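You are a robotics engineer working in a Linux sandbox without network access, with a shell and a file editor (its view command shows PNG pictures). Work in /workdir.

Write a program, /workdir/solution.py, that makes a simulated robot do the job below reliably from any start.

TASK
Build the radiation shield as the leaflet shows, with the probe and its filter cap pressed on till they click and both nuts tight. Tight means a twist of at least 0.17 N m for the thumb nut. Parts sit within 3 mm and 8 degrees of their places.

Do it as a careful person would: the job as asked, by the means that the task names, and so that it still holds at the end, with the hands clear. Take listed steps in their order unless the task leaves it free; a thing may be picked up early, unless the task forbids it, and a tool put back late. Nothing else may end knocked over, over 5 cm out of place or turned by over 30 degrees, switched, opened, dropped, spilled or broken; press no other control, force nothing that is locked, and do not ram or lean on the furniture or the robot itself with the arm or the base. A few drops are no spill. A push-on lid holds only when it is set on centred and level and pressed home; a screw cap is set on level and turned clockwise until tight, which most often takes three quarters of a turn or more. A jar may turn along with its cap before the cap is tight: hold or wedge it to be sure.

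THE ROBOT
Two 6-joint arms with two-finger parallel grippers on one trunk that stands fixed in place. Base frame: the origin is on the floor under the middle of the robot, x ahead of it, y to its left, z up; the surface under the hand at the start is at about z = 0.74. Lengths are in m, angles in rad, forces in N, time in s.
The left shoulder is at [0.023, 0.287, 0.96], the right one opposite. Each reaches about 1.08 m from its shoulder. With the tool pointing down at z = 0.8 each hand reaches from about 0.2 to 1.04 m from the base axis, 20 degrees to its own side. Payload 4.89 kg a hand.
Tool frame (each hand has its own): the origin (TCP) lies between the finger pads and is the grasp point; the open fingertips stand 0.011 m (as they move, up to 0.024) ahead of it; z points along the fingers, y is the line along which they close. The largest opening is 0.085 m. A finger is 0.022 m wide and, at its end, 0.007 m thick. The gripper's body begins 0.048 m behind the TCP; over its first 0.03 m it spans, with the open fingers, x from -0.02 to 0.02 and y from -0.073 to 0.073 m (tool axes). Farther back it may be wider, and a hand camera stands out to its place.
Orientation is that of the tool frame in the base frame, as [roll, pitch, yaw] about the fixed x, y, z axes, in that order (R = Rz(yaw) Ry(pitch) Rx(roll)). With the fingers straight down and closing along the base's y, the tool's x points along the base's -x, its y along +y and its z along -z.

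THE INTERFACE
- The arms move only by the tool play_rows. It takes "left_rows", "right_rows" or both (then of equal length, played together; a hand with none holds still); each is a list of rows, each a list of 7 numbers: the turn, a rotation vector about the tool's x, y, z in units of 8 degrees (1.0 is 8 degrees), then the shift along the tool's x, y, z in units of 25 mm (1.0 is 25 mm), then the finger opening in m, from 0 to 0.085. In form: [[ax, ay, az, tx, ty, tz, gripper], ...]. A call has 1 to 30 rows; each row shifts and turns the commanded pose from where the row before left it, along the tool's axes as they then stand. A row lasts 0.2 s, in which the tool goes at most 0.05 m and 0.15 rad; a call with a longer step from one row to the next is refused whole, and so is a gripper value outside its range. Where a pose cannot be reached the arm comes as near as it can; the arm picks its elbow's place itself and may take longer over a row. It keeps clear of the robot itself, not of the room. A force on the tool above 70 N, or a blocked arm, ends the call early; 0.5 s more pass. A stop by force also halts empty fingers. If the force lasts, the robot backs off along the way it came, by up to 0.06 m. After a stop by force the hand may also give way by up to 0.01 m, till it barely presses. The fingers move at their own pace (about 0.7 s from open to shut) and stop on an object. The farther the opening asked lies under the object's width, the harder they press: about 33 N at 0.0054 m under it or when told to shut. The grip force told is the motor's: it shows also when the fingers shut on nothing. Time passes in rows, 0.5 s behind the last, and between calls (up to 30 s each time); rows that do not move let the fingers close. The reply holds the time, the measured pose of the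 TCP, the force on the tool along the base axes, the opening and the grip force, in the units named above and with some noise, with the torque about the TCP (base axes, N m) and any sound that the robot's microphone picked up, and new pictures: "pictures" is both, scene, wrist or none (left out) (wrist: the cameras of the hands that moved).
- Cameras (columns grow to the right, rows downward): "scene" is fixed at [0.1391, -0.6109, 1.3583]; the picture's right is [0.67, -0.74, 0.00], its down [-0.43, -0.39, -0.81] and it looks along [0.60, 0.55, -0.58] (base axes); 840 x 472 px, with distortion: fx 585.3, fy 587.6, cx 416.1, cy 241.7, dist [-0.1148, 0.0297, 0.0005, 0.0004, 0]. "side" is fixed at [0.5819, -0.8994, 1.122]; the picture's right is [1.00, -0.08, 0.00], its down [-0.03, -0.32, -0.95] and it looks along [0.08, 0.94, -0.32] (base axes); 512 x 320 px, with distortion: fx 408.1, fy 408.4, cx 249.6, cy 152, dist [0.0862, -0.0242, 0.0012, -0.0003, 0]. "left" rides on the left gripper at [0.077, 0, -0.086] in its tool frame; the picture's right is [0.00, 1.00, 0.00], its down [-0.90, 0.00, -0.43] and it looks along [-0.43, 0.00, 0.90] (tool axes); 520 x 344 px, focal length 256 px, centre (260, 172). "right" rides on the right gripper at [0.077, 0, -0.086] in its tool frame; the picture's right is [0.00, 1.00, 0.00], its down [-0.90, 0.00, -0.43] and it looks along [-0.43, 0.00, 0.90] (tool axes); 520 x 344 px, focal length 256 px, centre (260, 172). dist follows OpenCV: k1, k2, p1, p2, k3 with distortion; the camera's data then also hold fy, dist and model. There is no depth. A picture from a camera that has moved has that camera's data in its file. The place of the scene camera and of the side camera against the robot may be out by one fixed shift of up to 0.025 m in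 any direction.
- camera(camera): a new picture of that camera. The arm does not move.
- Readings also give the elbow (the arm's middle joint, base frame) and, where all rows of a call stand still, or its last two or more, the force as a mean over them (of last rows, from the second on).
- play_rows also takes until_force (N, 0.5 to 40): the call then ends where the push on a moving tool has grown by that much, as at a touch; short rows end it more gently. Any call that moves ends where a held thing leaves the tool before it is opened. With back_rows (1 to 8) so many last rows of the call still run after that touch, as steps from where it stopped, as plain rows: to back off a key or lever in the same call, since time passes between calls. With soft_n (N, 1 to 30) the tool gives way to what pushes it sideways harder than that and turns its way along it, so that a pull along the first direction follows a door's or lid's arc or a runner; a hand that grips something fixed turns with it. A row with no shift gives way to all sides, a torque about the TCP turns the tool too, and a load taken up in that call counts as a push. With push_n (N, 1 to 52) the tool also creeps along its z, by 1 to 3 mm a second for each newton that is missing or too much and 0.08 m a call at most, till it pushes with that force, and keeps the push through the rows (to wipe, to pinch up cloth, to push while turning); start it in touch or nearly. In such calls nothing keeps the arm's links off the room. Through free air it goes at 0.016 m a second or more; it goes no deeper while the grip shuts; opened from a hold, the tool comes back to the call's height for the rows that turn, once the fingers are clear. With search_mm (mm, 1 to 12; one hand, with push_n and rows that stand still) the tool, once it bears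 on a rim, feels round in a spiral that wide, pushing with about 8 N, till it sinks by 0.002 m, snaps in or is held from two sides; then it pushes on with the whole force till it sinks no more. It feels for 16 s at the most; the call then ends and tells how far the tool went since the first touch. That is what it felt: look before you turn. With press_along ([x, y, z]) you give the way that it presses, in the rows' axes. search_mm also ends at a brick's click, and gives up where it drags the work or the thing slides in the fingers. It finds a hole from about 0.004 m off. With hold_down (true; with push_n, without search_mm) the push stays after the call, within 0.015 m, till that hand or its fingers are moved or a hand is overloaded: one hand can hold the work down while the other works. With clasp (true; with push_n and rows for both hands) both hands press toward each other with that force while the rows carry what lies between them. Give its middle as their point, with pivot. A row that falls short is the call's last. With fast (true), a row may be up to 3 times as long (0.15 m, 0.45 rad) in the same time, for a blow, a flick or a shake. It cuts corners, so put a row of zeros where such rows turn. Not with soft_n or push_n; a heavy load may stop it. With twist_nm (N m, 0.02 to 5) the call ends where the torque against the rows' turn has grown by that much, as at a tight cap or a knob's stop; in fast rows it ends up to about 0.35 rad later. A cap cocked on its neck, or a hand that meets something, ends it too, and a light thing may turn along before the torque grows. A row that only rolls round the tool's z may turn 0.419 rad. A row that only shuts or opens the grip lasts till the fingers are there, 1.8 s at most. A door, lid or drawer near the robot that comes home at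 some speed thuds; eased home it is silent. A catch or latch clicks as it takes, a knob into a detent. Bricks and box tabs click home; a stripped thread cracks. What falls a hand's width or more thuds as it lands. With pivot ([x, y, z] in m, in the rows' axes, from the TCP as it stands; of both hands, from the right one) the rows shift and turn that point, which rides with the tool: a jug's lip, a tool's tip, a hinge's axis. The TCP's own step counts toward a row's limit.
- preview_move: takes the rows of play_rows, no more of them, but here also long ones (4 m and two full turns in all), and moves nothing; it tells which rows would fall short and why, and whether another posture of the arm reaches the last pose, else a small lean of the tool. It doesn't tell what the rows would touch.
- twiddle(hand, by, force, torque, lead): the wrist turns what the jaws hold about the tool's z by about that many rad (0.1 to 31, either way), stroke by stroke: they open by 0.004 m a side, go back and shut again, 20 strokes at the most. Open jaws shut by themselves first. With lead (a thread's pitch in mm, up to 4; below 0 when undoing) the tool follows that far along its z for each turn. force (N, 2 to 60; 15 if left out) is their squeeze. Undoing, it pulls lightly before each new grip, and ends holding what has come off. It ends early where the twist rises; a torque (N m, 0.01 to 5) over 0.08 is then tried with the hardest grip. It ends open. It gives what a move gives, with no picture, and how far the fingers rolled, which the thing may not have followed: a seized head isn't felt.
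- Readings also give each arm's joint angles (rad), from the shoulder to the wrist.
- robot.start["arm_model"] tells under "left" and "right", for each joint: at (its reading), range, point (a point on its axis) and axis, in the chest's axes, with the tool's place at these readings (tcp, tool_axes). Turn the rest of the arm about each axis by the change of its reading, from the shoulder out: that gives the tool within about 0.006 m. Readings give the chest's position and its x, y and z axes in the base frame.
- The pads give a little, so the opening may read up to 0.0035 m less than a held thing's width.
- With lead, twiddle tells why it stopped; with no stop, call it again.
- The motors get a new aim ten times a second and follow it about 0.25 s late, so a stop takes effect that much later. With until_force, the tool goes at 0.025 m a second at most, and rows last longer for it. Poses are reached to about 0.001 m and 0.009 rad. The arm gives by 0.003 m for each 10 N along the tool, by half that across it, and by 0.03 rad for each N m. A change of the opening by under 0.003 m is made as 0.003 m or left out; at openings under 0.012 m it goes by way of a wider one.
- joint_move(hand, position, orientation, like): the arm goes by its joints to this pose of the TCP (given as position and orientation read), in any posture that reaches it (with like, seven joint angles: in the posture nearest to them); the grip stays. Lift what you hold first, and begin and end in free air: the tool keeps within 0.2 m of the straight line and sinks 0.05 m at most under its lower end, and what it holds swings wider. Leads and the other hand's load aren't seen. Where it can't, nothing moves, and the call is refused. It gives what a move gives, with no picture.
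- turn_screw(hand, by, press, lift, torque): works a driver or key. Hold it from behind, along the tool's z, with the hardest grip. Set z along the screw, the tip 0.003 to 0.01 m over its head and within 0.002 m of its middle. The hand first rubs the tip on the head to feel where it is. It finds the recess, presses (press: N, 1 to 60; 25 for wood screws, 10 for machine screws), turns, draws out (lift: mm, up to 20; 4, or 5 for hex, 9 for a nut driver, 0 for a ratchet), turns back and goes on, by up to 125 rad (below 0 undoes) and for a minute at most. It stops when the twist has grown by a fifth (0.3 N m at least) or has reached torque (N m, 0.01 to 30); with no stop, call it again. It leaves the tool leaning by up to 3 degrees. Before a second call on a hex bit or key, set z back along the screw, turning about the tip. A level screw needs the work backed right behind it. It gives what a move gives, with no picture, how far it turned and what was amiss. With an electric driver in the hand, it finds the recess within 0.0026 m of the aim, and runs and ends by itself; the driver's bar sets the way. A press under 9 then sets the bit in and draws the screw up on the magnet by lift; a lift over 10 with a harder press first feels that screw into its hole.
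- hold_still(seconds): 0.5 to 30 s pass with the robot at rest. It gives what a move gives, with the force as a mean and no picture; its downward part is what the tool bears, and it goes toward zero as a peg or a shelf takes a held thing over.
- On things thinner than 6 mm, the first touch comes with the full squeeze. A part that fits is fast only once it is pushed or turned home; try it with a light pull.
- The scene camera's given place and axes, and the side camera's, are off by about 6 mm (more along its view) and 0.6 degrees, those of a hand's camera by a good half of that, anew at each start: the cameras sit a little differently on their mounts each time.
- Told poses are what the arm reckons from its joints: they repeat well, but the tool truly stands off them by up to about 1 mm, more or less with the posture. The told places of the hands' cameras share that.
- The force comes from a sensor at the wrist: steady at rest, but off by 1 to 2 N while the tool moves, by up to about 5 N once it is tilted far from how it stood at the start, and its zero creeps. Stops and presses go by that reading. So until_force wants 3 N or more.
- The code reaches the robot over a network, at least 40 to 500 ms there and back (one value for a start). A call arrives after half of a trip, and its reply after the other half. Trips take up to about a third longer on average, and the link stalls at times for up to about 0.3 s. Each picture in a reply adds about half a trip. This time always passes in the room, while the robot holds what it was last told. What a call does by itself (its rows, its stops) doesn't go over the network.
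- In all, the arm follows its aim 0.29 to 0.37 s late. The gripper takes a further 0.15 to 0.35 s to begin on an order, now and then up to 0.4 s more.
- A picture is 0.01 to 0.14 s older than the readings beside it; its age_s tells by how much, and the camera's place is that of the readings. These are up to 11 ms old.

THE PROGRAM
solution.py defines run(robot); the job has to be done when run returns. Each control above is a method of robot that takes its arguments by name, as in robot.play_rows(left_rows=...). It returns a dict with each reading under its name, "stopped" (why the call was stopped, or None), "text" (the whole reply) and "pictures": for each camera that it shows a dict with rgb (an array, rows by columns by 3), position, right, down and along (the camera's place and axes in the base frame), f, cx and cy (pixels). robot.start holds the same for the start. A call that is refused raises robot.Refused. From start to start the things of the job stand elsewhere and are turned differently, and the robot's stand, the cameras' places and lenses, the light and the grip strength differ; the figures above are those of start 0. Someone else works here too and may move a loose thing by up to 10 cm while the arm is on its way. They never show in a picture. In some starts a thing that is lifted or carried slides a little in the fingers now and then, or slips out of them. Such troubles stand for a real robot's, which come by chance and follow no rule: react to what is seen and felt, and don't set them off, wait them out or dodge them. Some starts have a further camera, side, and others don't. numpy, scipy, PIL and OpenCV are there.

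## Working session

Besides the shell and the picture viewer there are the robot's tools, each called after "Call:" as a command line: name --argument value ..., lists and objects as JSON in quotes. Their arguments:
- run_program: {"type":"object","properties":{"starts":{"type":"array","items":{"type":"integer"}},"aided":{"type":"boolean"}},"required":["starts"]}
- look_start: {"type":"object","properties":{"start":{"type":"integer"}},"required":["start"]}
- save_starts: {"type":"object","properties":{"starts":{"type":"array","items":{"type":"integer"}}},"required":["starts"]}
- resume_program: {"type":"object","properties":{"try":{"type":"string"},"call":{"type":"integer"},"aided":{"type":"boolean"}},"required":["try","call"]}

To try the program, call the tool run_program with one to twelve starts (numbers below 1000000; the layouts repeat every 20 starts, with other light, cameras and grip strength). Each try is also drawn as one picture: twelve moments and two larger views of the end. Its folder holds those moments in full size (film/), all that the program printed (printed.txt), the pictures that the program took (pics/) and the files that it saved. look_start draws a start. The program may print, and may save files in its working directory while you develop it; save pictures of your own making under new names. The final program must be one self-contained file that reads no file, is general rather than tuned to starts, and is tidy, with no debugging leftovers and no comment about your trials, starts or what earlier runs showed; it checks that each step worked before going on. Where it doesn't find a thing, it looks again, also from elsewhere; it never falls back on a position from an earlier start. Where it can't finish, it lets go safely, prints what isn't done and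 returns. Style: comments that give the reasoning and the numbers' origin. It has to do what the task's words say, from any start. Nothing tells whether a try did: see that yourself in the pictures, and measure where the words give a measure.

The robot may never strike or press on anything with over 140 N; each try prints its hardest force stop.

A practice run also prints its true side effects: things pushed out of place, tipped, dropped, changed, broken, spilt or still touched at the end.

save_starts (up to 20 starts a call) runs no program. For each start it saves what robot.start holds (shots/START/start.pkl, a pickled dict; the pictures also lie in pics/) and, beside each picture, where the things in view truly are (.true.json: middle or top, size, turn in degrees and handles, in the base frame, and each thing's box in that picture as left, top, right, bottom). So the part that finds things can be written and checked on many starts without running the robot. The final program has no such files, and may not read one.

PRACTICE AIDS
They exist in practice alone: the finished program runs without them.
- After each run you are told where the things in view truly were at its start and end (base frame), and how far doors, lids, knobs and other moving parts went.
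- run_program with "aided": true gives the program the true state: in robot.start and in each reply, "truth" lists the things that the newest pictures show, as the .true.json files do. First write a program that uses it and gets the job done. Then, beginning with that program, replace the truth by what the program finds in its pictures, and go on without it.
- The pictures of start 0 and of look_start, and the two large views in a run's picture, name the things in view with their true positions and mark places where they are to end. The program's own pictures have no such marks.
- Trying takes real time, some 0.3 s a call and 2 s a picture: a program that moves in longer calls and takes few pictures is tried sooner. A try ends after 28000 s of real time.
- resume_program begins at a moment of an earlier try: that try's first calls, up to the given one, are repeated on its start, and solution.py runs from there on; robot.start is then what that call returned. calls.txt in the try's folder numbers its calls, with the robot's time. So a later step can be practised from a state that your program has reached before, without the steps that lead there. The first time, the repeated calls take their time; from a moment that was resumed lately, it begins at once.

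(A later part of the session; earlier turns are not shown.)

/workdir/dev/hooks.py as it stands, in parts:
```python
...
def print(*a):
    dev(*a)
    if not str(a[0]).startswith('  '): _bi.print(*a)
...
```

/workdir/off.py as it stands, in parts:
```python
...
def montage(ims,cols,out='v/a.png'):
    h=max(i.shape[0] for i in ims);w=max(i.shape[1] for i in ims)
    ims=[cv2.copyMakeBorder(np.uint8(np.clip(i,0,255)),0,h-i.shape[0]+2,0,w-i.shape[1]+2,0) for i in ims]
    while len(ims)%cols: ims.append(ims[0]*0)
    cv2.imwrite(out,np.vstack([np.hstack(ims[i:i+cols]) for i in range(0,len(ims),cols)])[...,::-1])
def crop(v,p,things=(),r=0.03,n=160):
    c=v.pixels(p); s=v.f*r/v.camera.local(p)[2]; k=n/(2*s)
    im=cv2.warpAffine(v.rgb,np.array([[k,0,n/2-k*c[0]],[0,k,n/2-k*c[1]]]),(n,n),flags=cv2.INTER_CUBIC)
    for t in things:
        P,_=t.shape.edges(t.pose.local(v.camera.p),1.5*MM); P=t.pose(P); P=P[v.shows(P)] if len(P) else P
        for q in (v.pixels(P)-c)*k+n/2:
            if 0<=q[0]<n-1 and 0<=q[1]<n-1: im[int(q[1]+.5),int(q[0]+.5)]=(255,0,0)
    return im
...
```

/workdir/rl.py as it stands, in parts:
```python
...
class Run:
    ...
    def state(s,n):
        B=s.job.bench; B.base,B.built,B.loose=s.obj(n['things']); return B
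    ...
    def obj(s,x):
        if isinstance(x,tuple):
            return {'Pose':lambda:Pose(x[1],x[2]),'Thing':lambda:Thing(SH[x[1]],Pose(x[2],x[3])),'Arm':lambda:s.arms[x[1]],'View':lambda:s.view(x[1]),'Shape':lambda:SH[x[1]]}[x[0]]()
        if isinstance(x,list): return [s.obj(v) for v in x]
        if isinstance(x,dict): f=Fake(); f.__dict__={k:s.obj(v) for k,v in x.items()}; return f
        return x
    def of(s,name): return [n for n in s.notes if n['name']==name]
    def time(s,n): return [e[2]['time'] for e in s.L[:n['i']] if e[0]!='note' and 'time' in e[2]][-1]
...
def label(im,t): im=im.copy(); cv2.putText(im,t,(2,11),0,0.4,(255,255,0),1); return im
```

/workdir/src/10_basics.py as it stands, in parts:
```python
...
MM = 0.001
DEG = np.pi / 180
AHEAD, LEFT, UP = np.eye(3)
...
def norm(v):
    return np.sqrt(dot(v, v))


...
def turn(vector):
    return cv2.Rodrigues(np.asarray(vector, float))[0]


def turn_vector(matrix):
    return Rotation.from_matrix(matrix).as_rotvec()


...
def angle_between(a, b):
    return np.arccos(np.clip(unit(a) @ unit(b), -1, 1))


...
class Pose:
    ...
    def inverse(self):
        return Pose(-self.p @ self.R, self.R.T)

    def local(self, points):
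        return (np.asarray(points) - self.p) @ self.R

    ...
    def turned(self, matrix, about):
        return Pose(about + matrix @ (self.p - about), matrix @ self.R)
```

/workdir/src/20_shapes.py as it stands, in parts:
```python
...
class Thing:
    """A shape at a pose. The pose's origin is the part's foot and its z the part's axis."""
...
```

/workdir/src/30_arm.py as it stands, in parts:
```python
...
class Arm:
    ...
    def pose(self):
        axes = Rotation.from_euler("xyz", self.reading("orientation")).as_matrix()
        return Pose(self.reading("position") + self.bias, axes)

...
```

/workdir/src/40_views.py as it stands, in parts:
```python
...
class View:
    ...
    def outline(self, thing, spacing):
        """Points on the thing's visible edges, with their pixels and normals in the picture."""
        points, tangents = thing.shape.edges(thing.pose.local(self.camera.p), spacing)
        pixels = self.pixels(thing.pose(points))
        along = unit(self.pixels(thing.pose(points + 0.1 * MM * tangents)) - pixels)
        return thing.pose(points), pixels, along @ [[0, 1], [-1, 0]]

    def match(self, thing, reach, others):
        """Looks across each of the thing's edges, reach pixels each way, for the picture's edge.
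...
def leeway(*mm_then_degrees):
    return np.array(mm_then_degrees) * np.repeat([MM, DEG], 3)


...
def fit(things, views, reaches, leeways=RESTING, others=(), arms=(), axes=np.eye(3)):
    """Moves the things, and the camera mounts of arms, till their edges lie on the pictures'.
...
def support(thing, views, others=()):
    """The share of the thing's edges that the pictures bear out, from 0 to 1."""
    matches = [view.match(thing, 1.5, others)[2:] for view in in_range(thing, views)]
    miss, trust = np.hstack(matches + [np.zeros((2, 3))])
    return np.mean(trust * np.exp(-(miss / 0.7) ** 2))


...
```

```bash
cd /workdir && cat src/80_job.py dev/log.py dev/hooks.py dev/exp1.py build.sh rl.py
```

```text
# ---------------------------------------------------------------------------------------------
# The job
# ---------------------------------------------------------------------------------------------

# How a thing can shift between the pads, in tool axes: in their plane, and hardly otherwise.
IN_HAND = leeway(3, 1, 0.01, 0.01, 0.01, 0.01), leeway(3, 3, 0.01, 3, 3, 3)

# A spacer and a plate's deck make one storey; the deck's underside is 11.5 mm over the plate's foot.
STOREY, DECK = 16.6 * MM, 11.5 * MM


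class Job(Workshop):
    """Builds the shield."""

    def on_base(self, side, height):
        return self.bench.base.pose @ Pose((0, side * ROD_OFFSET, height))

    def elbow_room(self, thing):
        others = [t for t in self.bench.things if t is not thing]
        return min(0.04, *(norm(t.middle - thing.middle) - t.shape.bulk for t in others))

    def free_spots(self, room):
        """The places on the mat that are farthest from everything else."""
        free = np.uint8(abs(room.heights[0] - MAT) < MM)
        return [self.bench.place(cell)
                for cell in peaks(cv2.distanceTransform(free, cv2.DIST_L2, 5), 30, 80)][:3]

    def plan_detour(self, room, thing, seat):
        """A plan to lay the thing where it can be taken to its seat from."""
        for spot, lean in itertools.product(self.free_spots(room), (90, 0, 60, 180)):
            if lean in RESTING_LEANS.get(thing.shape, (0,)):
                for spin in np.arange(0, 360, 45) * DEG:
                    there = resting(thing.shape, spot, lean * DEG, spin)
                    plan = make_plan(room, self.arms_for(thing)[0], thing, Seat([there.pose]))
                    if plan and any(make_plan(room, arm, there, seat) for arm in self.arms_for(there)):
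                        return plan
        return None

    def choose(self, shape, seat):
        """A plan for the handiest thing of this shape, and the views that it rests on."""
        things = [thing for thing in self.bench.loose if thing.shape is shape]
        if not things:
            self.survey()
            raise Trouble(f"no {shape.name} was found")
        for known in sorted(things, key=lambda thing: -self.elbow_room(thing)):
            thing, views = self.inspect(known)
            if thing is None:
                self.survey()
                raise Trouble(f"the {shape.name} was not where it had been")
            room = Room(self.bench, thing)
            plans = (make_plan(room, arm, thing, seat) for arm in self.arms_for(thing))
            plan = next(filter(None, plans), None) or self.plan_detour(room, thing, seat)
            if plan:
                return plan, views
        raise Trouble(f"there is no room to take the {shape.name}")

    def pick(self, plan, views):
        """Takes the thing, and gives it as it sits in the hand."""
        arm, thing = plan.arm, plan.thing
        arm.opening = plan.opening
        view = self.travel(arm, plan.pick.shifted(0.045 * UP))
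        before = thing.middle
        fit([thing], [view] + [v for v in views if v.arm is arm], (3, 2, 1.5), others=self.bench.things)
        if support(thing, [view], self.bench.things) < 0.2:
            raise Trouble(f"the {thing.shape.name} has moved")
        pose = plan.pick.shifted(thing.middle - before)
        arm.move(pose.shifted(0.025 * UP), 0.01)
        if arm.lower(pose, 5, 3 * MM) > 2.5 * MM:
            raise Trouble(f"something was in the way to the {thing.shape.name}")
        arm.set_opening(0)
        if abs(arm.width - plan.width + MM) > 2.5 * MM:
            arm.set_opening(plan.opening)
            raise Trouble(f"the grip missed the {thing.shape.name}")
        self.bench.loose.remove(thing)
        # The closing fingers have centred the thing between them.
        landing = (arm.pose.p - pose.p) @ pose.R * (1, 0, 1)
        return Thing(thing.shape, (pose.inverse() @ thing.pose).shifted(-landing))

    def sight(self, held, view):
        """Corrects by a picture how the thing sits in the hand, and where the base stands."""
        seen = Thing(held.shape, view.tool @ held.pose)
        ray, y = unit(seen.middle - view.camera.p), view.tool.R[:, 1]
        fit([seen], [view], (4, 3, 2, 1.5), IN_HAND[held.shape in DISCS], self.bench.things,
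            axes=np.c_[unit(cross(y, ray)), y, ray])
        held.pose = view.tool.inverse() @ seen.pose
        self.track_base([view], [seen])

    def track_base(self, views, others=()):
        """The base has some play between its rails, and each push may shift it."""
        bench, before = self.bench, self.bench.base.pose
        fit([bench.base], views, (3, 2, 1.5, 1), SLIDING, [*bench.built, *others])
        for thing in bench.built:
            thing.pose = bench.base.pose @ before.inverse() @ thing.pose

    def insert(self, plan, held):
        """Lowers the held thing into its seat, feeling round for it if need be."""
        arm, seat = plan.arm, plan.seat
        view = self.travel(arm, (plan.goal @ held.pose.inverse()).shifted((seat.entry + 0.014) * UP), held)
        self.sight(held, view)
        home = plan.goal @ held.pose.inverse()
        for offset in [np.zeros(3), *2.5 * MM * circle(0, 1)[::2], *4.5 * MM * circle(0, 1)]:
            arm.move(home.shifted(offset + (seat.entry + 4 * MM) * UP), 0.01, rest=1)
            height = plan.drop + arm.lower(home.shifted(offset + plan.drop * UP))
            if height < max(seat.slide, 2 * MM) + 2 * MM:
                return home.shifted(offset)
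            arm.move(arm.aim.shifted(4 * MM * UP))
        raise Trouble(f"the {held.shape.name} did not go on")

    def let_go(self, arm):
        arm.set_opening(arm.width + 9 * MM)
        arm.move(arm.aim.shifted(0.03 * UP), 0.01)

    def bring(self, shape, seat):
        """Brings a thing of this shape to the seat. Gives the plan; the hand still holds on."""
        for _ in range(3):
            plan, views = self.choose(shape, seat)
            held = self.pick(plan, views)
            self.insert(plan, held)
            if plan.seat is seat:
                return plan
            self.let_go(plan.arm)
            self.bench.loose.append(Thing(shape, plan.goal))
        raise Trouble(f"the {shape.name} would not lie as it was laid")

    def find_built(self, arm, shape, pose):
        """Looks from the side for a part that should be at the pose."""
        facings = bearing(self.bench.base.pose.R[:, 0]) + np.r_[0, np.pi]
        facing = min(facings, key=lambda a: abs(wrap(a)))
        arm.opening = WIDEST
        thing = Thing(shape, pose)
        self.bench.built.append(thing)
        views = self.look(arm, thing.middle, facing, 45 * DEG, 0.19 + shape.radius)
        seen = Thing(shape, pose)
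        others = self.bench.things[:]
        others.remove(thing)
        fit([seen], views, (5, 4, 3, 2, 1.5), leeway(0.7, 0.7, 5, 2, 2, 1), others)
        print("   built", shape.name, ((seen.pose.p - pose.p) / MM).round(1), round(angle_between(seen.pose.z, UP) / DEG, 1), round(support(seen, views, others), 2))

    def thread(self, shape, side, height, bore):
        """Slips a part over its rod or rods; bore is the height of its hole's mouth over its foot."""
        pose, entry = self.on_base(side, height), ROD_LENGTH - height - bore
        seat = Seat(spun(pose, 2 if shape in DISCS else 24), entry, entry - 10 * MM)
        plan = self.bring(shape, seat)
        self.let_go(plan.arm)
        self.find_built(plan.arm, shape, pose)

    def press(self, arm, point, opening):
        """Presses down on the point with the fingertips, harder each time, till it clicks."""
        arm.opening = opening
        facing = wrap(bearing(self.bench.base.pose.R[:, 1]) - bearing(point - arm.shoulder), np.pi)
        pose = Pose(point + fingertip(opening) * UP, tool_axes(facing + bearing(point - arm.shoulder)))
        self.travel(arm, pose.shifted(0.025 * UP))
        arm.lower(pose.shifted(-3 * MM * UP))
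        for force in (15, 25, 35, 45, 52):
            arm.play([arm.aim] * 6, push_n=force)
            if "heard" in arm.reply["text"]:
                break
        arm.move(pose.shifted(0.03 * UP), 0.01)

    def fit_probe(self):
        pose = self.on_base(0, 1.5 * MM)
        plan = self.bring(PROBE, Seat(spun(pose.shifted(9 * MM * UP), 24), 2 * MM))
        arm = plan.arm
        arm.lower(arm.aim.shifted(-6 * MM * UP), 10, MM)
        self.let_go(arm)
        self.find_built(arm, PROBE, pose.shifted(9 * MM * UP))
        self.press(arm, pose(38 * MM * UP), 9.5 * MM)
        self.bench.built.pop()
        self.find_built(arm, PROBE, pose)

    def fit_cap(self):
        pose = self.on_base(0, 39.7 * MM)
        plan = self.bring(CAP, Seat(spun(pose, 24), 12 * MM, 5 * MM))
        self.let_go(plan.arm)
        self.find_built(plan.arm, CAP, pose)
        self.press(plan.arm, pose(CAP.height * UP), 0)
        self.bench.built.pop()
        self.find_built(plan.arm, CAP, pose)

    def fit_nut(self, side):
        pose = self.on_base(side, 5 * STOREY)
        plan = self.bring(NUT, Seat(spun(self.on_base(side, ROD_LENGTH - 11 * MM), 24), 11 * MM))
        arm = plan.arm
        self.let_go(arm)
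        arm.opening = 34 * MM
        grip = Pose(pose(14.5 * MM * UP) + fingertip(24 * MM) * UP, tool_axes(np.pi / 2 * arm.inward))
        self.travel(arm, grip.shifted(0.025 * UP))
        arm.lower(grip.shifted(3 * MM * UP))
        for _ in range(8):
            arm.reply = self.robot.twiddle(hand=arm.side, by=12, force=15, torque=0.28, lead=1)
            arm.aim, arm.opening = arm.pose, arm.width
            print("   tw", arm.reply["stopped"], arm.reply["fingers rolled"], arm.reply["strokes"], ((arm.pose.p - grip.p) / MM).round(1), arm.reply["time"])
            if arm.reply["stopped"]:
                break
            if arm.pose.p[2] < grip.p[2] + 1.5 * MM:
                arm.move(Pose(grip.p + 2.5 * MM * UP, arm.aim.R))
        arm.move(arm.aim.shifted(0.03 * UP), 0.01)
        self.find_built(arm, NUT, pose)

    def steps(self):
        """The leaflet's steps, in its order."""
        yield "the probe", self.fit_probe
        yield "the filter cap", self.fit_cap
        for storey in range(5):
            floor = storey * STOREY
            for side in (-1, 1):
                yield f"a spacer of storey {storey + 1}", functools.partial(self.thread, SPACER, side, floor, 0)
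            shape, name = (PLATE, f"louvre plate {storey + 1}") if storey < 4 else (ROOF, "the roof")
            yield name, functools.partial(self.thread, shape, 0, floor + SPACER.height - DECK, DECK)
        for side in (-1, 1):
            yield "a thumb nut", functools.partial(self.fit_nut, side)


def run(robot):
    job = Job(robot)
    job.explore()
    for name, step in job.steps():
        for attempt in range(4):
            try:
                step()
                break
            except Trouble as trouble:
                print(f"With {name}: {trouble}.")
        else:
            return
import pickle as _pk, time as _time, traceback as _tb
np.set_printoptions(precision=4,suppress=True,linewidth=200)
class Logged:
    def __init__(s,robot):
        s._r=robot; s._f=open('log.pkl','wb'); s._t=_time.time(); _pk.dump(('start',{},robot.start,0),s._f); s._n=1; s._now=0; s._last=0
    def __getattr__(s,n):
        a=getattr(s._r,n)
        if n in('start','Refused'): return a
        def f(**kw):
            r=a(**kw); _pk.dump((n,kw,r,_time.time()-s._t),s._f); s._f.flush(); s._last=s._n; s._n+=1; s._now=r.get('time',s._now)
            for l in r['text'].split('\n'):
                if 'heard' in l or 'out of reach' in l: dev('   #%d'%s._last,l[:110])
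            return r
        return f
    def note(s,*a): _pk.dump(('note',{},a,_time.time()-s._t),s._f); s._f.flush(); s._n+=1
import builtins as _bi
_out=open('dev.txt','w'); _R=[None]
def _now():
    return _R[0]._now if _R[0] else 0
def dev(*a): _bi.print('%4.0f'%_now(),*a,file=_out,flush=True)
def print(*a):
    dev(*a)
    if not str(a[0]).startswith('  '): _bi.print(*a)
def _plain(x):
    if isinstance(x,Pose): return ('Pose',x.p,x.R)
    if isinstance(x,Thing): return ('Thing',x.shape.name,x.pose.p,x.pose.R)
    if isinstance(x,Arm): return ('Arm',x.side)
    if isinstance(x,View): return ('View',x.index)
    if isinstance(x,Shape): return ('Shape',x.name)
    if isinstance(x,Seat): return {'poses':_plain(x.poses),'entry':x.entry,'slide':x.slide}
    if hasattr(x,'_asdict'): return {k:_plain(v) for k,v in x._asdict().items()}
    if isinstance(x,(list,tuple)): return [_plain(v) for v in x]
    if isinstance(x,(int,float,str,np.ndarray,np.generic,type(None))): return x
    return str(type(x))
_vi=View.__init__
def _vinit(s,arm): _vi(s,arm); s.index=_R[0]._last
View.__init__=_vinit
def _desc(p):
    g=p.thing.pose.inverse()@p.pick; tool=p.goal@g; o,w,lo,hi=p.thing.shape.wall; c=p.pick.local(p.thing.pose((lo+hi)/2*UP))
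    return '%s %s at %s lean %d t%d>%d az%d x%d d%.0f g%.0f dr%.0f'%(p.thing.shape.name,p.arm.side,(p.thing.middle/MM).round(0),angle_between(p.thing.pose.z,UP)/DEG+.5,np.arcsin(-p.pick.R[2,0])/DEG,np.arcsin(-tool.R[2,0])/DEG,bearing(-tool.R[:,0])/DEG,round(c[0]/MM),(fingertip(p.width)-c[2])/MM,(p.opening-p.width)/2/MM,p.drop/MM)
def _hook(cls,name):
    f=getattr(cls,name,None)
    if f is None: return
    def g(s,*a,**k):
        before=_plain(a); i0=_R[0]._n; r=None
        if name=='pick': dev('PICK',_desc(a[0]))
        try:
            r=f(s,*a,**k); return r
        finally:
            b=s.bench
            st=dict(name=name,i0=i0,before=before,after=_plain(a),result=_plain(r),things=_plain([b.base,b.built,b.loose]) if b else None,cal={x.side:(x.mount.p,x.mount.R,x.bias) for x in s.arms})
            if name=='explore' and b:
                st['bench']=dict(corner=b.corner,mat=_plain(b.mat),mat_half=b.mat_half,fixed=b.fixed,open=b.open)
                dev('explored',[sum(t.shape is k for t in b.loose) for k in (SPACER,PLATE,ROOF,PROBE,CAP,NUT,RING)],(b.base.pose.p/MM).round(1),[(x.bias/MM).round(1) for x in s.arms])
            _R[0].note(name,st)
    setattr(cls,name,g)
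for _n in ('explore','survey','inspect','pick','sight','insert','find_built','press','nudge','tighten','seen_at','settle'): _hook(Job,_n)
_lower=Arm.lower
def _lw(s,pose,*a,**k):
    r=_lower(s,pose,*a,**k)
    if s.reply['stopped']: dev('   stop %.1f over, at %s'%(r/MM,(s.pose.p/MM).round(1)),'' if 'touch' in s.reply['stopped'] else s.reply['stopped'][:60])
    return r
Arm.lower=_lw
_run=run
def run(robot):
    _R[0]=Logged(robot); t0=_time.time()
    try: _run(_R[0])
    except Exception: print(_tb.format_exc()[-700:])
    print('end sim %.0f real %.0f cpu %.0f'%(_now(),_time.time()-t0,_time.process_time()))
import os as _os
_S=int(_os.getcwd().split('start')[-1]); _rng=np.random.default_rng(_S)
class _Stop(Exception): pass
def _trials(self,plan,held):
    arm,seat=plan.arm,plan.seat; B=self.bench
    if seat.entry==0: return _insert(self,plan,held)
    rel=B.base.pose.inverse()@plan.goal; b0=B.base.pose.p; nominal=held.pose
    deep=max(plan.drop,seat.entry-0.024)
    for meth,d in _TR.get(held.shape,[])+[('end',0)]:
        v=self.travel(arm,(B.base.pose@rel@held.pose.inverse()).shifted((seat.entry+.014)*UP),held); self.sight(held,v)
        home=B.base.pose@rel@held.pose.inverse(); off=d*MM*heading(_rng.uniform(0,6.28))
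        arm.move(home.shifted(off+(seat.entry+3*MM)*UP),0.01,rest=1); real=(arm.pose.p-home.p)[:2]/MM; t0=arm.reply['time']; tgt=home.shifted(off+deep*UP); txt=''
        down=(-UP@arm.aim.R).tolist()
        if meth[0]=='A': arm.lower(tgt,int(meth[1:]),1.5*MM)
        if meth=='F': arm.move(tgt,1.5*MM,until_force=8,soft_n=2)
        if meth in('S','end'):
            if arm.lower(tgt,4,1.5*MM)+deep>seat.entry-5*MM:
                arm.play([arm.aim]*3,push_n=6,search_mm=4,press_along=down); txt=' '.join(l for l in arm.reply['text'].split('\n') if not l.startswith(('left_','right_','time','chest')))[:230]
        dev('TRIAL',held.shape.name,meth,'off %.1f'%norm(real),real.round(1),'depth %.1f'%((seat.entry-(arm.pose.p-home.p)[2])/MM),'end',((arm.pose.p-home.p)[:2]/MM).round(1),'base',((B.base.pose.p-b0)[:2]/MM).round(1),'held',((held.pose.p-nominal.p)/MM).round(1),'%.0fs'%(arm.reply['time']-t0),txt)
        if meth!='end': arm.move(Pose([*arm.aim.p[:2],home.p[2]+seat.entry+.006],arm.aim.R),.005)
_insert=Job.insert; Job.insert=_trials
_ALL=[('A4',0),('A4',0),('A4',.8),('A4',1.5),('A8',1),('A8',1.5),('A15',1),('A15',1.5),('F',1),('F',1.5),('S',1),('S',1.5),('S',2),('S',3)]
_TR={9:{SPACER:_ALL},10:{PLATE:_ALL},14:{CAP:_ALL},3:{},2:{NUT:[('A4',0),('A4',.8),('A4',1.5),('S',1.5),('S',2.5)]}}[_S]
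_steps=Job.steps
def _st(self):
    S=list(_steps(self)); return [S[i] for i in {9:[2],10:[4],14:[0,1],3:[17],2:[17,18]}[_S]]
Job.steps=_st
# sh build.sh [dev files...]
python - "$@" <<'P'
import glob,sys
parts=[open(f).read().rstrip('\n') for f in sorted(glob.glob('/workdir/src/*.py'))+sys.argv[1:]]
s='\n\n\n'.join(parts)+'\n'; compile(s,'solution.py','exec'); open('/workdir/solution.py','w').write(s)
P
exec(open('off.py').read())
SH={k.name:k for k in (SPACER,PLATE,ROOF,PROBE,CAP,NUT,RING,BASE)}
TN={SPACER:'rod spacer',PLATE:'louvre plate',ROOF:'shield roof',PROBE:'air probe',CAP:'filter cap',NUT:'thumb nut',BASE:'shield base'}
class Run:
    def __init__(s,name):
        s.dir=glob.glob('runs/'+name.replace('_','_start'))[0]; s.name=name; s.L=readlog(s.dir); r=Fake(); r.start=s.L[0][2]; s.job=Job(r); s.arms={a.side:a for a in s.job.arms}
        s.notes=[dict(e[2][1],i=i) for i,e in enumerate(s.L) if e[0]=='note']
        ex=[n for n in s.notes if n['name']=='explore'][0]
        for k,(p,R,b) in ex['cal'].items(): s.arms[k].mount=Pose(p,R); s.arms[k].bias=b
        if 'bench' in ex:
            b=ex['bench']; B=s.job.bench=Bench(b['corner']+np.array([*Bench.CELLS,0])*MM/2); B.mat=s.obj(b['mat']); B.mat_half=b['mat_half']; B.fixed=b['fixed']; B.open=b['open']; s.state(ex)
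    def state(s,n):
        B=s.job.bench; B.base,B.built,B.loose=s.obj(n['things']); return B
    def view(s,i):
        n,kw,rep,_=s.L[i]; a=s.arms['left' if 'left_rows' in kw else 'right']; a.reply=rep; a.aim=a.pose; v=View(a); v.index=i; v.reply=rep; return v
    def views(s,n): return [s.view(i) for i in range(n['i0'],n['i']) if s.L[i][1].get('pictures')]
    def obj(s,x):
        if isinstance(x,tuple):
            return {'Pose':lambda:Pose(x[1],x[2]),'Thing':lambda:Thing(SH[x[1]],Pose(x[2],x[3])),'Arm':lambda:s.arms[x[1]],'View':lambda:s.view(x[1]),'Shape':lambda:SH[x[1]]}[x[0]]()
        if isinstance(x,list): return [s.obj(v) for v in x]
        if isinstance(x,dict): f=Fake(); f.__dict__={k:s.obj(v) for k,v in x.items()}; return f
        return x
    def of(s,name): return [n for n in s.notes if n['name']==name]
    def time(s,n): return [e[2]['time'] for e in s.L[:n['i']] if e[0]!='note' and 'time' in e[2]][-1]
def true_near(rep,shape,p):
    T=rep.get('truth') or []; T=T['things'] if isinstance(T,dict) else T
    c=[t for t in T if t['name']==TN[shape] and norm(t['centre']-p)<.025]
    return min(c,key=lambda t:norm(t['centre']-p)) if c else None
def label(im,t): im=im.copy(); cv2.putText(im,t,(2,11),0,0.4,(255,255,0),1); return im
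```

```bash
cd /workdir && grep -h -E "explored|heard|built" runs/013_start{3,2,14}/dev.txt; ls runs | grep 012; for s in 4 10; do echo == $s; cut -c1-150 runs/012_start$s/dev.txt | head -40; done; cat off.py | cut -c1-220; cat plantest.py prep.py | cut -c1-250
```

```text
 129 explored [10, 4, 1, 1, 1, 2, 1] [549.7  -9.9 760. ] [array([ 0.5, -0.2,  0. ]), array([-0.5,  0.2, -0. ])]
 368    built thumb nut [ 0.2 -0.4  0.2] 0.3 0.68
 125 explored [10, 4, 1, 1, 1, 2, 1] [600.  -59.1 760. ] [array([0.9, 0.1, 0. ]), array([-0.9, -0.1, -0. ])]
 423    built thumb nut [0.1 0.3 2. ] 0.6 0.75
 673    built thumb nut [0.4 0.5 3.4] 1.1 0.62
 120 explored [10, 4, 1, 1, 1, 2, 1] [699.9  -9.8 760. ] [array([ 0.,  0., -0.]), array([-0., -0.,  0.])]
 196    built probe [-0.3  0.2 -3.8] 0.7 0.76
 210    #63 heard: snap
 220    built probe [-0.1  0.3  0.3] 0.7 0.79
 394    built filter cap [0.2 0.7 2.4] 0.2 0.88
 404    #161 heard: snap
 408    built filter cap [0.2 0.6 1.2] 0.4 0.86
012_start10
012_start14
012_start2
012_start3
012_start4
012_start9
== 4
 103 explored [10, 4, 1, 1, 1, 2, 1] [ 600.7 -109.6  759.9] [array([0.3, 0.1, 0. ]), array([-0.3, -0.1,  0. ])]
 141 PICK probe right at [ 442. -358.  758.] lean 90 t14>-74 az89 x-3 d2 g5 dr0
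 163    stop 1.8 over, at [600.3 -88.7 806.6] stopped in row 4 (right hand): the force on the tool changed
 165    stop 5.8 over, at [600.1 -88.4 806.4] stopped in row 7 (right hand): the force on the tool changed
 174    built probe [-0.5 -0.5  0. ] 1.8 0.57
 182    stop 12.3 over, at [ 601.2 -109.7  833.2] stopped in row 11 (right hand): the force on the tool change
 186    #55 heard: snap
 195    built probe [-0.4  0.3 -0.2] 1.1 0.56
 204 PICK filter cap right at [ 723. -430.  757.] lean 90 t15>-74 az89 x0 d3 g5 dr5
 225    stop 3.2 over, at [599.7 -87.4 827.3] stopped in row 6 (right hand): the force on the tool changed
 230    stop 4.0 over, at [603.6 -86.5 828.1] stopped in row 6 (right hand): the force on the tool changed
 235    stop 4.2 over, at [601.7 -84.9 828.3] stopped in row 6 (right hand): the force on the tool changed
 239    stop 3.8 over, at [599.  -84.2 827.9] stopped in row 6 (right hand): the force on the tool changed
 244    stop 3.8 over, at [598.1 -87.1 827.9] stopped in row 6 (right hand): the force on the tool changed
 258    built filter cap [0.4 0.4 1. ] 0.7 0.76
 267    stop 4.5 over, at [ 600.3 -110.1  845.3] stopped in row 14 (right hand): the force on the tool change
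 273    #97 heard: snap
 284    built filter cap [0.7 0.6 0.2] 1.4 0.77
 290 PICK spacer right at [ 472. -176.  756.] lean 0 t0>0 az44 x0 d4 g5 dr30
 322    built spacer [ 0.4  0.1 -0.2] 0.9 0.76
 329 PICK spacer right at [ 447. -465.  756.] lean 0 t0>0 az44 x0 d4 g5 dr30
 352    stop 38.8 over, at [600.  -77.1 857.8] stopped in row 20 (right hand): the force on the tool change
 359    built spacer [ 0.4 -0.3 -0.9] 1.0 0.83
 372 PICK louvre plate left at [645. 181. 757.] lean 0 t0>0 az-90 x0 d4 g5 dr56
 392    stop 16.9 over, at [ 565.4 -109.8  860.7] stopped in row 11 (left hand): the force on the tool changed
 400    built louvre plate [-1.2 -0.5  1.3] 0.0 0.87
 413 PICK spacer right at [ 727. -364.  756.] lean 0 t0>0 az44 x0 d4 g5 dr15
 436    stop 19.6 over, at [ 600.2 -143.8  840. ] stopped in row 29 (right hand): the force on the tool change
 443    built spacer [ 0.2 -0.8 -0.7] 0.2 0.58
 451 PICK spacer right at [ 536. -518.  746.] lean 0 t0>0 az44 x0 d4 g5 dr15
 486    built spacer [ 0.2 -0.8 -0.5] 0.4 0.57
 500 PICK louvre plate left at [635.  46. 757.] lean 0 t0>0 az-90 x0 d4 g5 dr39
 530    built louvre plate [-0.9 -1.1  1.6] 0.1 0.78
 543 PICK spacer right at [ 390. -243.  746.] lean 90 t-15>75 az14 x-3 d2 g5 dr31
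 565    stop 36.8 over, at [ 576.4 -148.6  870. ] stopped in row 4 (right hand): the force on the tool changed
 572    stop 25.7 over, at [ 578.1 -149.5  858.9] stopped in row 17 (right hand): the arm was blocked (forearm
 580    built spacer [ 0.2 -0.1 -0.6] 0.1 0.6
 587 PICK spacer right at [ 434. -515.  746.] lean 0 t0>0 az44 x0 d4 g5 dr0
 621    built spacer [ 0.2 -0.3 -0.3] 0.2 0.53
 633 PICK louvre plate left at [497. 218. 757.] lean 0 t0>0 az-90 x0 d4 g5 dr23
== 10
 107 explored [10, 4, 1, 1, 1, 2, 1] [800.3 -10.2 760.4] [array([-0.1,  0.1,  0. ]), array([ 0.1, -0.1,  0. ])]
 146 PICK probe right at [ 732. -241.  758.] lean 90 t24>-65 az164 x6 d4 g5 dr0
 180    built probe [ 1.   2.  -2.5] 2.0 0.61
 186    stop 22.2 over, at [800.7  -9.8 843.6] stopped in row 5 (right hand): the force on the tool changed
 190    #55 heard: snap
 202    built probe [1.  1.  0.1] 1.9 0.45
 211 PICK filter cap right at [ 697. -424.  747.] lean 86 t14>-71 az164 x0 d2 g5 dr5
 236    stop 6.1 over, at [779.3  -4.4 828.8] stopped in row 6 (right hand): the force on the tool changed
 241    stop 5.5 over, at [781.6  -5.4 828.2] stopped in row 6 (right hand): the force on the tool changed
 256    built filter cap [0.8 1.5 2.3] 1.7 0.55
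 264    stop 4.1 over, at [799.9 -10.2 845.4] stopped in row 14 (right hand): the force on the tool change
 268    #89 heard: snap
 279    built filter cap [0.8 1.5 1.4] 1.6 0.53
 286 PICK spacer right at [ 885. -275.  757.] lean 0 t0>0 az44 x0 d5 g5 dr33
 305    stop 64.3 over, at [799.5 -44.2 885.8] stopped in row 6 (right hand): the force on the tool changed
 309    stop 63.5 over, at [800.9 -43.1 885. ] stopped in row 7 (right hand): the force on the tool changed
 314    stop 63.5 over, at [799.9 -42.8 885. ] stopped in row 7 (right hand): the force on the tool changed
 319    stop 64.2 over, at [797.3 -42.1 885.7] stopped in row 7 (right hand): the force on the tool changed
 323    stop 64.3 over, at [796.3 -44.5 885.8] stopped in row 7 (right hand): the force on the tool changed
 328    stop 64.1 over, at [796.8 -46.3 885.6] stopped in row 7 (right hand): the force on the tool changed
 332    stop 64.3 over, at [800.1 -46.8 885.8] stopped in row 7 (right hand): the force on the tool changed
 337    stop 64.0 over, at [803.3 -44.3 885.5] stopped in row 7 (right hand): the force on the tool changed
 342    stop 62.9 over, at [802.5 -42.1 884.4] stopped in row 7 (right hand): the force on the tool changed
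 347    stop 62.6 over, at [801.6 -40.7 884.1] stopped in row 8 (right hand): the force on the tool changed
 351    stop 64.1 over, at [798.5 -39.4 885.6] stopped in row 7 (right hand): the force on the tool changed
 356    stop 63.9 over, at [796.  -41.3 885.4] stopped in row 7 (right hand): the force on the tool changed
 360    stop 64.1 over, at [795.1 -41.6 885.6] stopped in row 7 (right hand): the force on the tool changed
 365    stop 64.0 over, at [793.8 -44.9 885.5] stopped in row 7 (right hand): the force on the tool changed
 370    stop 64.0 over, at [795.1 -46.3 885.5] stopped in row 7 (right hand): the force on the tool changed
 374    stop 63.5 over, at [796.1 -48.6 885. ] stopped in row 7 (right hand): the force on the tool changed
 379    stop 64.0 over, at [799.3 -48.7 885.5] stopped in row 7 (right hand): the force on the tool changed
 383    stop 64.0 over, at [800.8 -48.2 885.5] stopped in row 7 (right hand): the force on the tool changed
 388    stop 64.0 over, at [802.5 -46.4 885.5] stopped in row 7 (right hand): the force on the tool changed
 389 With a spacer of storey 1: the spacer did not go on.
 393    #164 heard: thud
 396 PICK spacer right at [ 769. -166.  757.] lean 0 t0>0 az44 x0 d5 g5 dr33
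 414    stop 64.2 over, at [798.1 -44.  886.3] stopped in row 7 (right hand): the force on the tool changed
 419    stop 64.1 over, at [801.4 -43.8 886.2] stopped in row 7 (right hand): the force on the tool changed
 424    stop 62.8 over, at [800.9 -42.2 884.9] stopped in row 7 (right hand): the force on the tool changed
 428    stop 64.3 over, at [797.1 -42.1 886.4] stopped in row 7 (right hand): the force on the tool changed
# offline helpers: load the sources and replay logged pictures as Views
import os; os.environ['OMP_NUM_THREADS']='1'
import glob,pickle,json,time,sys
for _f in sorted(glob.glob('/workdir/src/*.py')): exec(compile(open(_f).read(),_f,'exec'))
np.set_printoptions(precision=2,suppress=True,linewidth=190)
def readlog(run):
    f=open(run+'/log.pkl','rb'); out=[]
    while True:
        try: out.append(pickle.load(f))
        except Exception: return out
class Fake: pass
def load(run):
    L=readlog(run); r=Fake(); r.start=L[0][2]; arms={h:Arm(r,h) for h in('left','right')}; V=[]
    for i,(n,kw,rep,t) in enumerate(L):
        if n=='play_rows' and kw.get('pictures'):
            a=arms['left' if 'left_rows' in kw else 'right']; a.reply=rep; v=View(a); v.tag=L[i+1][2][0] if i+1<len(L) and L[i+1][0]=='note' else ''; v.i=i; v.reply=rep; V.append(v)
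    return arms,V
def survey_run(s): return 'runs/%s_start%d'%('010' if s<10 else '011',s)
def truth(s):
    T={}
    for f in glob.glob(f'shots/{s%20}/pics/*.true.json'):
        for t in json.load(open(f))['things']: T[(t['name'],*t['centre'])]=t
    return list(T.values())
def montage(ims,cols,out='v/a.png'):
    h=max(i.shape[0] for i in ims);w=max(i.shape[1] for i in ims)
    ims=[cv2.copyMakeBorder(np.uint8(np.clip(i,0,255)),0,h-i.shape[0]+2,0,w-i.shape[1]+2,0) for i in ims]
    while len(ims)%cols: ims.append(ims[0]*0)
    cv2.imwrite(out,np.vstack([np.hstack(ims[i:i+cols]) for i in range(0,len(ims),cols)])[...,::-1])
def crop(v,p,things=(),r=0.03,n=160):
    c=v.pixels(p); s=v.f*r/v.camera.local(p)[2]; k=n/(2*s)
    im=cv2.warpAffine(v.rgb,np.array([[k,0,n/2-k*c[0]],[0,k,n/2-k*c[1]]]),(n,n),flags=cv2.INTER_CUBIC)
    for t in things:
        P,_=t.shape.edges(t.pose.local(v.camera.p),1.5*MM); P=t.pose(P); P=P[v.shows(P)] if len(P) else P
        for q in (v.pixels(P)-c)*k+n/2:
            if 0<=q[0]<n-1 and 0<=q[1]<n-1: im[int(q[1]+.5),int(q[0]+.5)]=(255,0,0)
    return im
def rgbmosaic(B,V,h=MAT):
    tot=np.zeros((*B.CELLS,4),np.float32)
    for v in V:
        pts=B.grid+(h-MAT)*UP
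        w=np.clip(1-(norm((pts-v.camera.p)[...,:2])/0.28)**2,0,1)**4
        tot+=w[...,None]*sample(np.float32(np.dstack([v.rgb,v.free])*v.free[...,None]),v.pixels(pts),cv2.INTER_LINEAR)
    return np.uint8(np.clip(tot[...,:3]/(tot[...,3:]+1e-6),0,255)).copy()
exec(open('prep.py').read())
def desc(p):
    g=p.thing.pose.inverse()@p.pick; tool=p.goal@g; o,w,lo,hi=p.thing.shape.wall; c=p.pick.local(p.thing.pose((lo+hi)/2*UP))
    return 't%d>%d az%d x%d d%.0f g%.0f dr%.0f'%(np.arcsin(-p.pick.R[2,0])/DEG,np.arcsin(-tool.R[2,0])/DEG,bearing(-tool.R[:,0])/DEG,round(c[0]/MM),(fingertip(p.width)-c[2])/MM,(p.opening-p.width)/2/MM,p.drop/MM)
class Done(Exception): pass
for s in map(int,sys.argv[2:]):
    J,V,B=prepared(s); out=[]; T0=time.time()
    def bring(shape,seat):
        for k in range(3):
          for th in sorted([t for t in B.loose if t.shape is shape],key=lambda t:-J.elbow_room(t)):
            t0=time.time(); room=Room(B,th); p=next(filter(None,(make_plan(room,a,th,seat) for a in J.arms_for(th))),None) or J.plan_detour(room,th,seat)
            if p is None: out.append(shape.name[-5:]+' NONE %.0fs'%(time.time()-t0)); continue
            if sys.argv[1]=='v' or abs(p.pick.z[2])<.98 or p.opening-p.width<.009 or p.seat is not seat or p.arm is not J.arms_for(th)[0]: out.append('%s%s %s %s%s'%(shape.name[-4:],'*' if p.seat is not seat else '',p.arm.side[0],desc(p),' %.0fs'%(ti
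            B.loose.remove(th)
            if p.seat is seat: B.built.append(Thing(shape,p.goal.shifted(-.009*UP*(shape is PROBE)))); raise Done
            B.loose.append(Thing(shape,p.goal)); break
          else: raise Done
        raise Done
    J.bring=bring
    for n,f in J.steps():
        try: f()
        except Done: pass
    print(s,'%.0fs'%(time.time()-T0),' | '.join(out),flush=True)
exec(open('off.py').read())
def prepared(s,fresh=False):
    arms,V=load(survey_run(s)); S=[v for v in V if v.tag=='survey']
    B=Bench(np.mean([v.camera(0.3*UP) for v in S],0)-[.025,0,0]); V=[v for v in V if v.tag!='over']
    for a in arms.values():
        W=[v for v in V if v.arm is a]; D=B.spot_discs(W); fit(D,W,(8,6,4,3,2,1.5),LEANING,arms=[a])
    B.find_mat_and_base(V); B.chart_fixtures(V)
    J=Job(arms['left'].robot); J.arms=list(arms.values()); J.bench=B
    SH={k.name:k for k in (SPACER,PLATE,ROOF,PROBE,CAP,NUT,RING)}; f='v/loose%d.pkl'%s
    if fresh or not os.path.exists(f):
        B.find_loose(V,B.mat.p,1); J.calibrate(B,V); B.find_loose(V,B.mat.p,1)
        pickle.dump([(t.shape.name,t.pose.p,t.pose.R) for t in B.loose],open(f,'wb'))
    else:
        B.loose=[Thing(SH[n],Pose(p,R)) for n,p,R in pickle.load(open(f,'rb'))]; J.calibrate(B,V)
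    return J,V,B
```

```bash
cd /workdir && cat > t1.py <<'E'
exec(open('rl.py').read())
R=Run('013_10'); ims=[]
for n in R.of('sight')[0:1]+R.of('sight')[8:9]+R.of('sight')[-4:]:
    held,v=R.obj(n['after']); B=R.state(n); seen=Thing(held.shape,v.tool@held.pose)
    im=v.rgb.copy()
    for t,c in((seen,(255,0,0)),(B.base,(0,0,255))):
        for p in v.outline(t,2*MM)[1]:
            if 0<=p[0]<519 and 0<=p[1]<343: im[int(p[1]+.5),int(p[0]+.5)]=c
    ims.append(label(im,'%.0f s %.2f tilt %.1f'%(R.time(n),support(seen,[v],B.things),angle_between(seen.pose.z,UP)/DEG)))
cv2.imwrite('v/a.png',np.vstack([np.hstack(ims[:3]),np.hstack(ims[3:])])[...,::-1])
E
python t1.py
```

```text
(no output)
```

View /workdir/v/a.png

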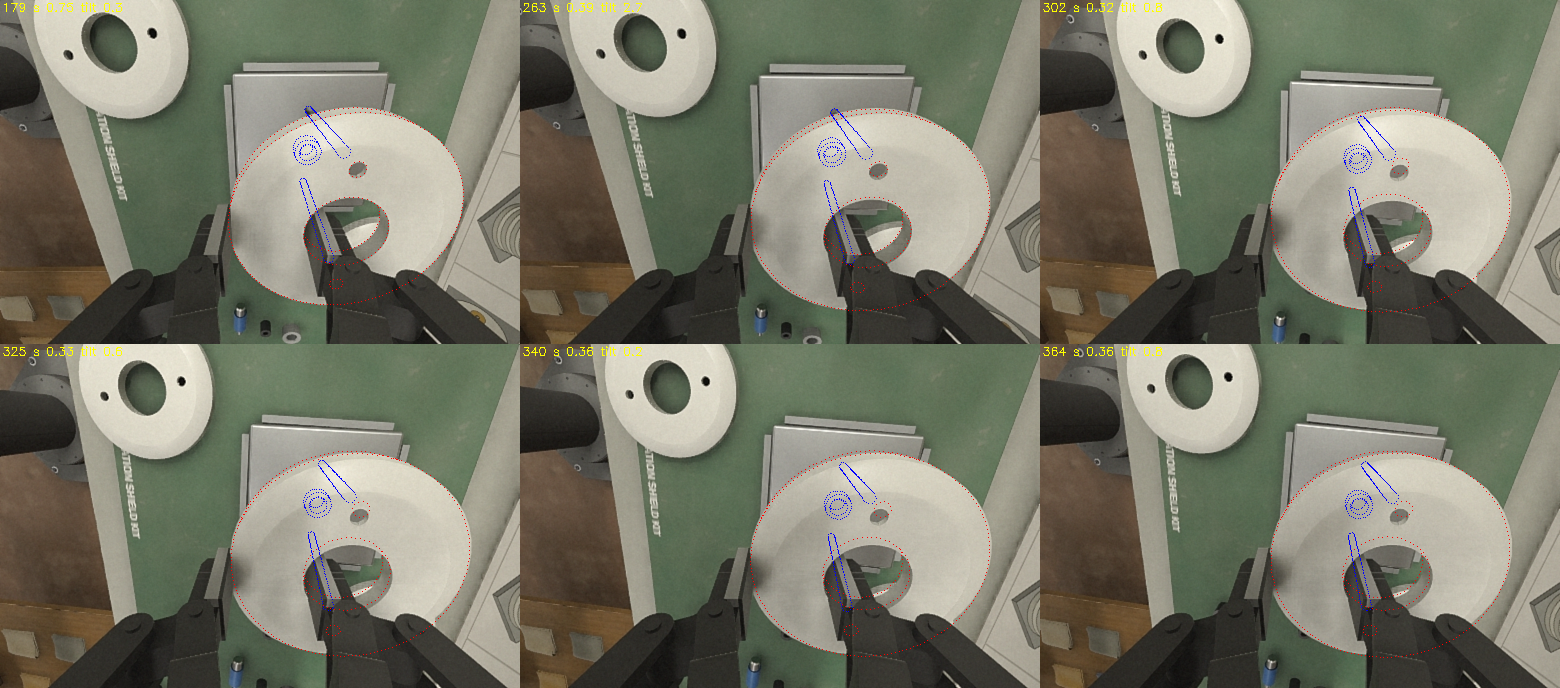

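```bash
cd /workdir && cat > t1.py <<'E'
exec(open('rl.py').read())
R=Run('013_10'); ims=[]
S=R.of('sight'); h0=R.obj(S[0]['before'])[0]
for n in S[0:1]+S[8:9]+S[-4:-2]:
    held,v=R.obj(n['after']); B=R.state(n); out=[]
    for a in range(-12,13,6):
        seen=Thing(h0.shape,v.tool@h0.pose); seen.pose=seen.pose.turned(turn(a*DEG*v.tool.R[:,1]),seen.middle)
        fit([seen],[v],(4,3,2,2,1.5,1),leeway(1,1,3,2,5,5),axes=v.tool.R)
        h=Thing(h0.shape,v.tool.inverse()@seen.pose)
        out.append((support(seen,[v]),seen)); print(a,'%.2f'%out[-1][0],((h.middle-h0.middle)/MM).round(1),(turn_vector(h.pose.R@h0.pose.R.T)/DEG).round(1))
    seen=max(out,key=lambda o:o[0])[1]
    P,_,miss,trust=v.match(seen,1.5,()); L=seen.pose.local(P); key=np.c_[norm(L[:,:2]),L[:,2]]/MM; key=key.round(0)
    for k in np.unique(key,axis=0):
        m=(key==k).all(1)
        if m.sum()>15: print('   ',k,m.sum(),'miss %.2f sd %.2f trust %.2f'%(miss[m].mean(),miss[m].std(),trust[m].mean()))
    ims.append(crop(v,seen.middle,[seen],.065,500))
montage(ims,2)
E
python t1.py
```

```text
-12 0.47 [ 0.9 -0.5  0.4] [-2.2 -7.1 -5.6]
-6 0.78 [ 0.3 -0.3 -0.4] [0.2 0.2 0.2]
0 0.78 [ 0.3 -0.3 -0.4] [0.2 0.3 0.2]
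6 0.78 [ 0.3 -0.3 -0.4] [0.2 0.3 0.2]
12 0.31 [-0.7 -0.1 -1. ] [1.5 4.  3.9]
    [20.  4.] 30 miss 0.24 sd 0.28 trust 0.98
    [20. 14.] 68 miss 0.03 sd 0.12 trust 1.00
    [55.  0.] 98 miss 0.27 sd 0.16 trust 0.87
    [55.  9.] 263 miss -0.08 sd 0.37 trust 0.86
-12 0.48 [ 0.8 -0.4 -1.9] [-3.3 -4.  -8.1]
-6 0.78 [ 0.4 -0.4 -2.7] [-2.5 -0.8  0.2]
0 0.78 [ 0.3 -0.4 -2.7] [-2.5 -0.7  0.2]
6 0.78 [ 0.3 -0.4 -2.7] [-2.5 -0.7  0.1]
12 0.73 [ 0.3 -0.4 -2.6] [-2.4 -0.3 10.6]
    [20.  4.] 30 miss 0.29 sd 0.17 trust 1.00
    [20. 14.] 65 miss 0.06 sd 0.11 trust 1.00
    [55. -0.] 94 miss 0.25 sd 0.18 trust 0.86
    [55.  9.] 262 miss -0.07 sd 0.36 trust 0.86
-12 0.47 [ 0.9 -0.5 -2.1] [-3.7 -3.8 -7.5]
-6 0.72 [ 0.4 -0.4 -3. ] [-2.7 -0.5 -0.5]
0 0.75 [ 0.3 -0.4 -3.2] [-2.5 -0.1  0.3]
6 0.75 [ 0.3 -0.4 -3.2] [-2.5 -0.1  0.2]
12 0.57 [ 0.4 -0.4 -2.8] [-2.1  1.4  7.3]
    [20.  4.] 30 miss 0.25 sd 0.47 trust 0.87
    [20. 14.] 63 miss 0.03 sd 0.15 trust 1.00
    [55. -0.] 95 miss 0.17 sd 0.15 trust 0.91
    [55.  9.] 262 miss -0.06 sd 0.42 trust 0.82
-12 0.47 [ 0.9 -0.5 -2.1] [-3.7 -3.6 -7.4]
-6 0.72 [ 0.4 -0.4 -3. ] [-2.6 -0.4 -0.7]
0 0.75 [ 0.3 -0.4 -3.2] [-2.5  0.   0.3]
6 0.75 [ 0.3 -0.4 -3.2] [-2.4  0.1  0.3]
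12 0.57 [ 0.4 -0.4 -2.8] [-2.   1.6  7.2]
    [20.  4.] 30 miss 0.17 sd 0.45 trust 0.83
    [20. 14.] 63 miss 0.03 sd 0.17 trust 1.00
    [55.  0.] 95 miss 0.15 sd 0.16 trust 0.93
    [55.  9.] 261 miss -0.07 sd 0.43 trust 0.81
```

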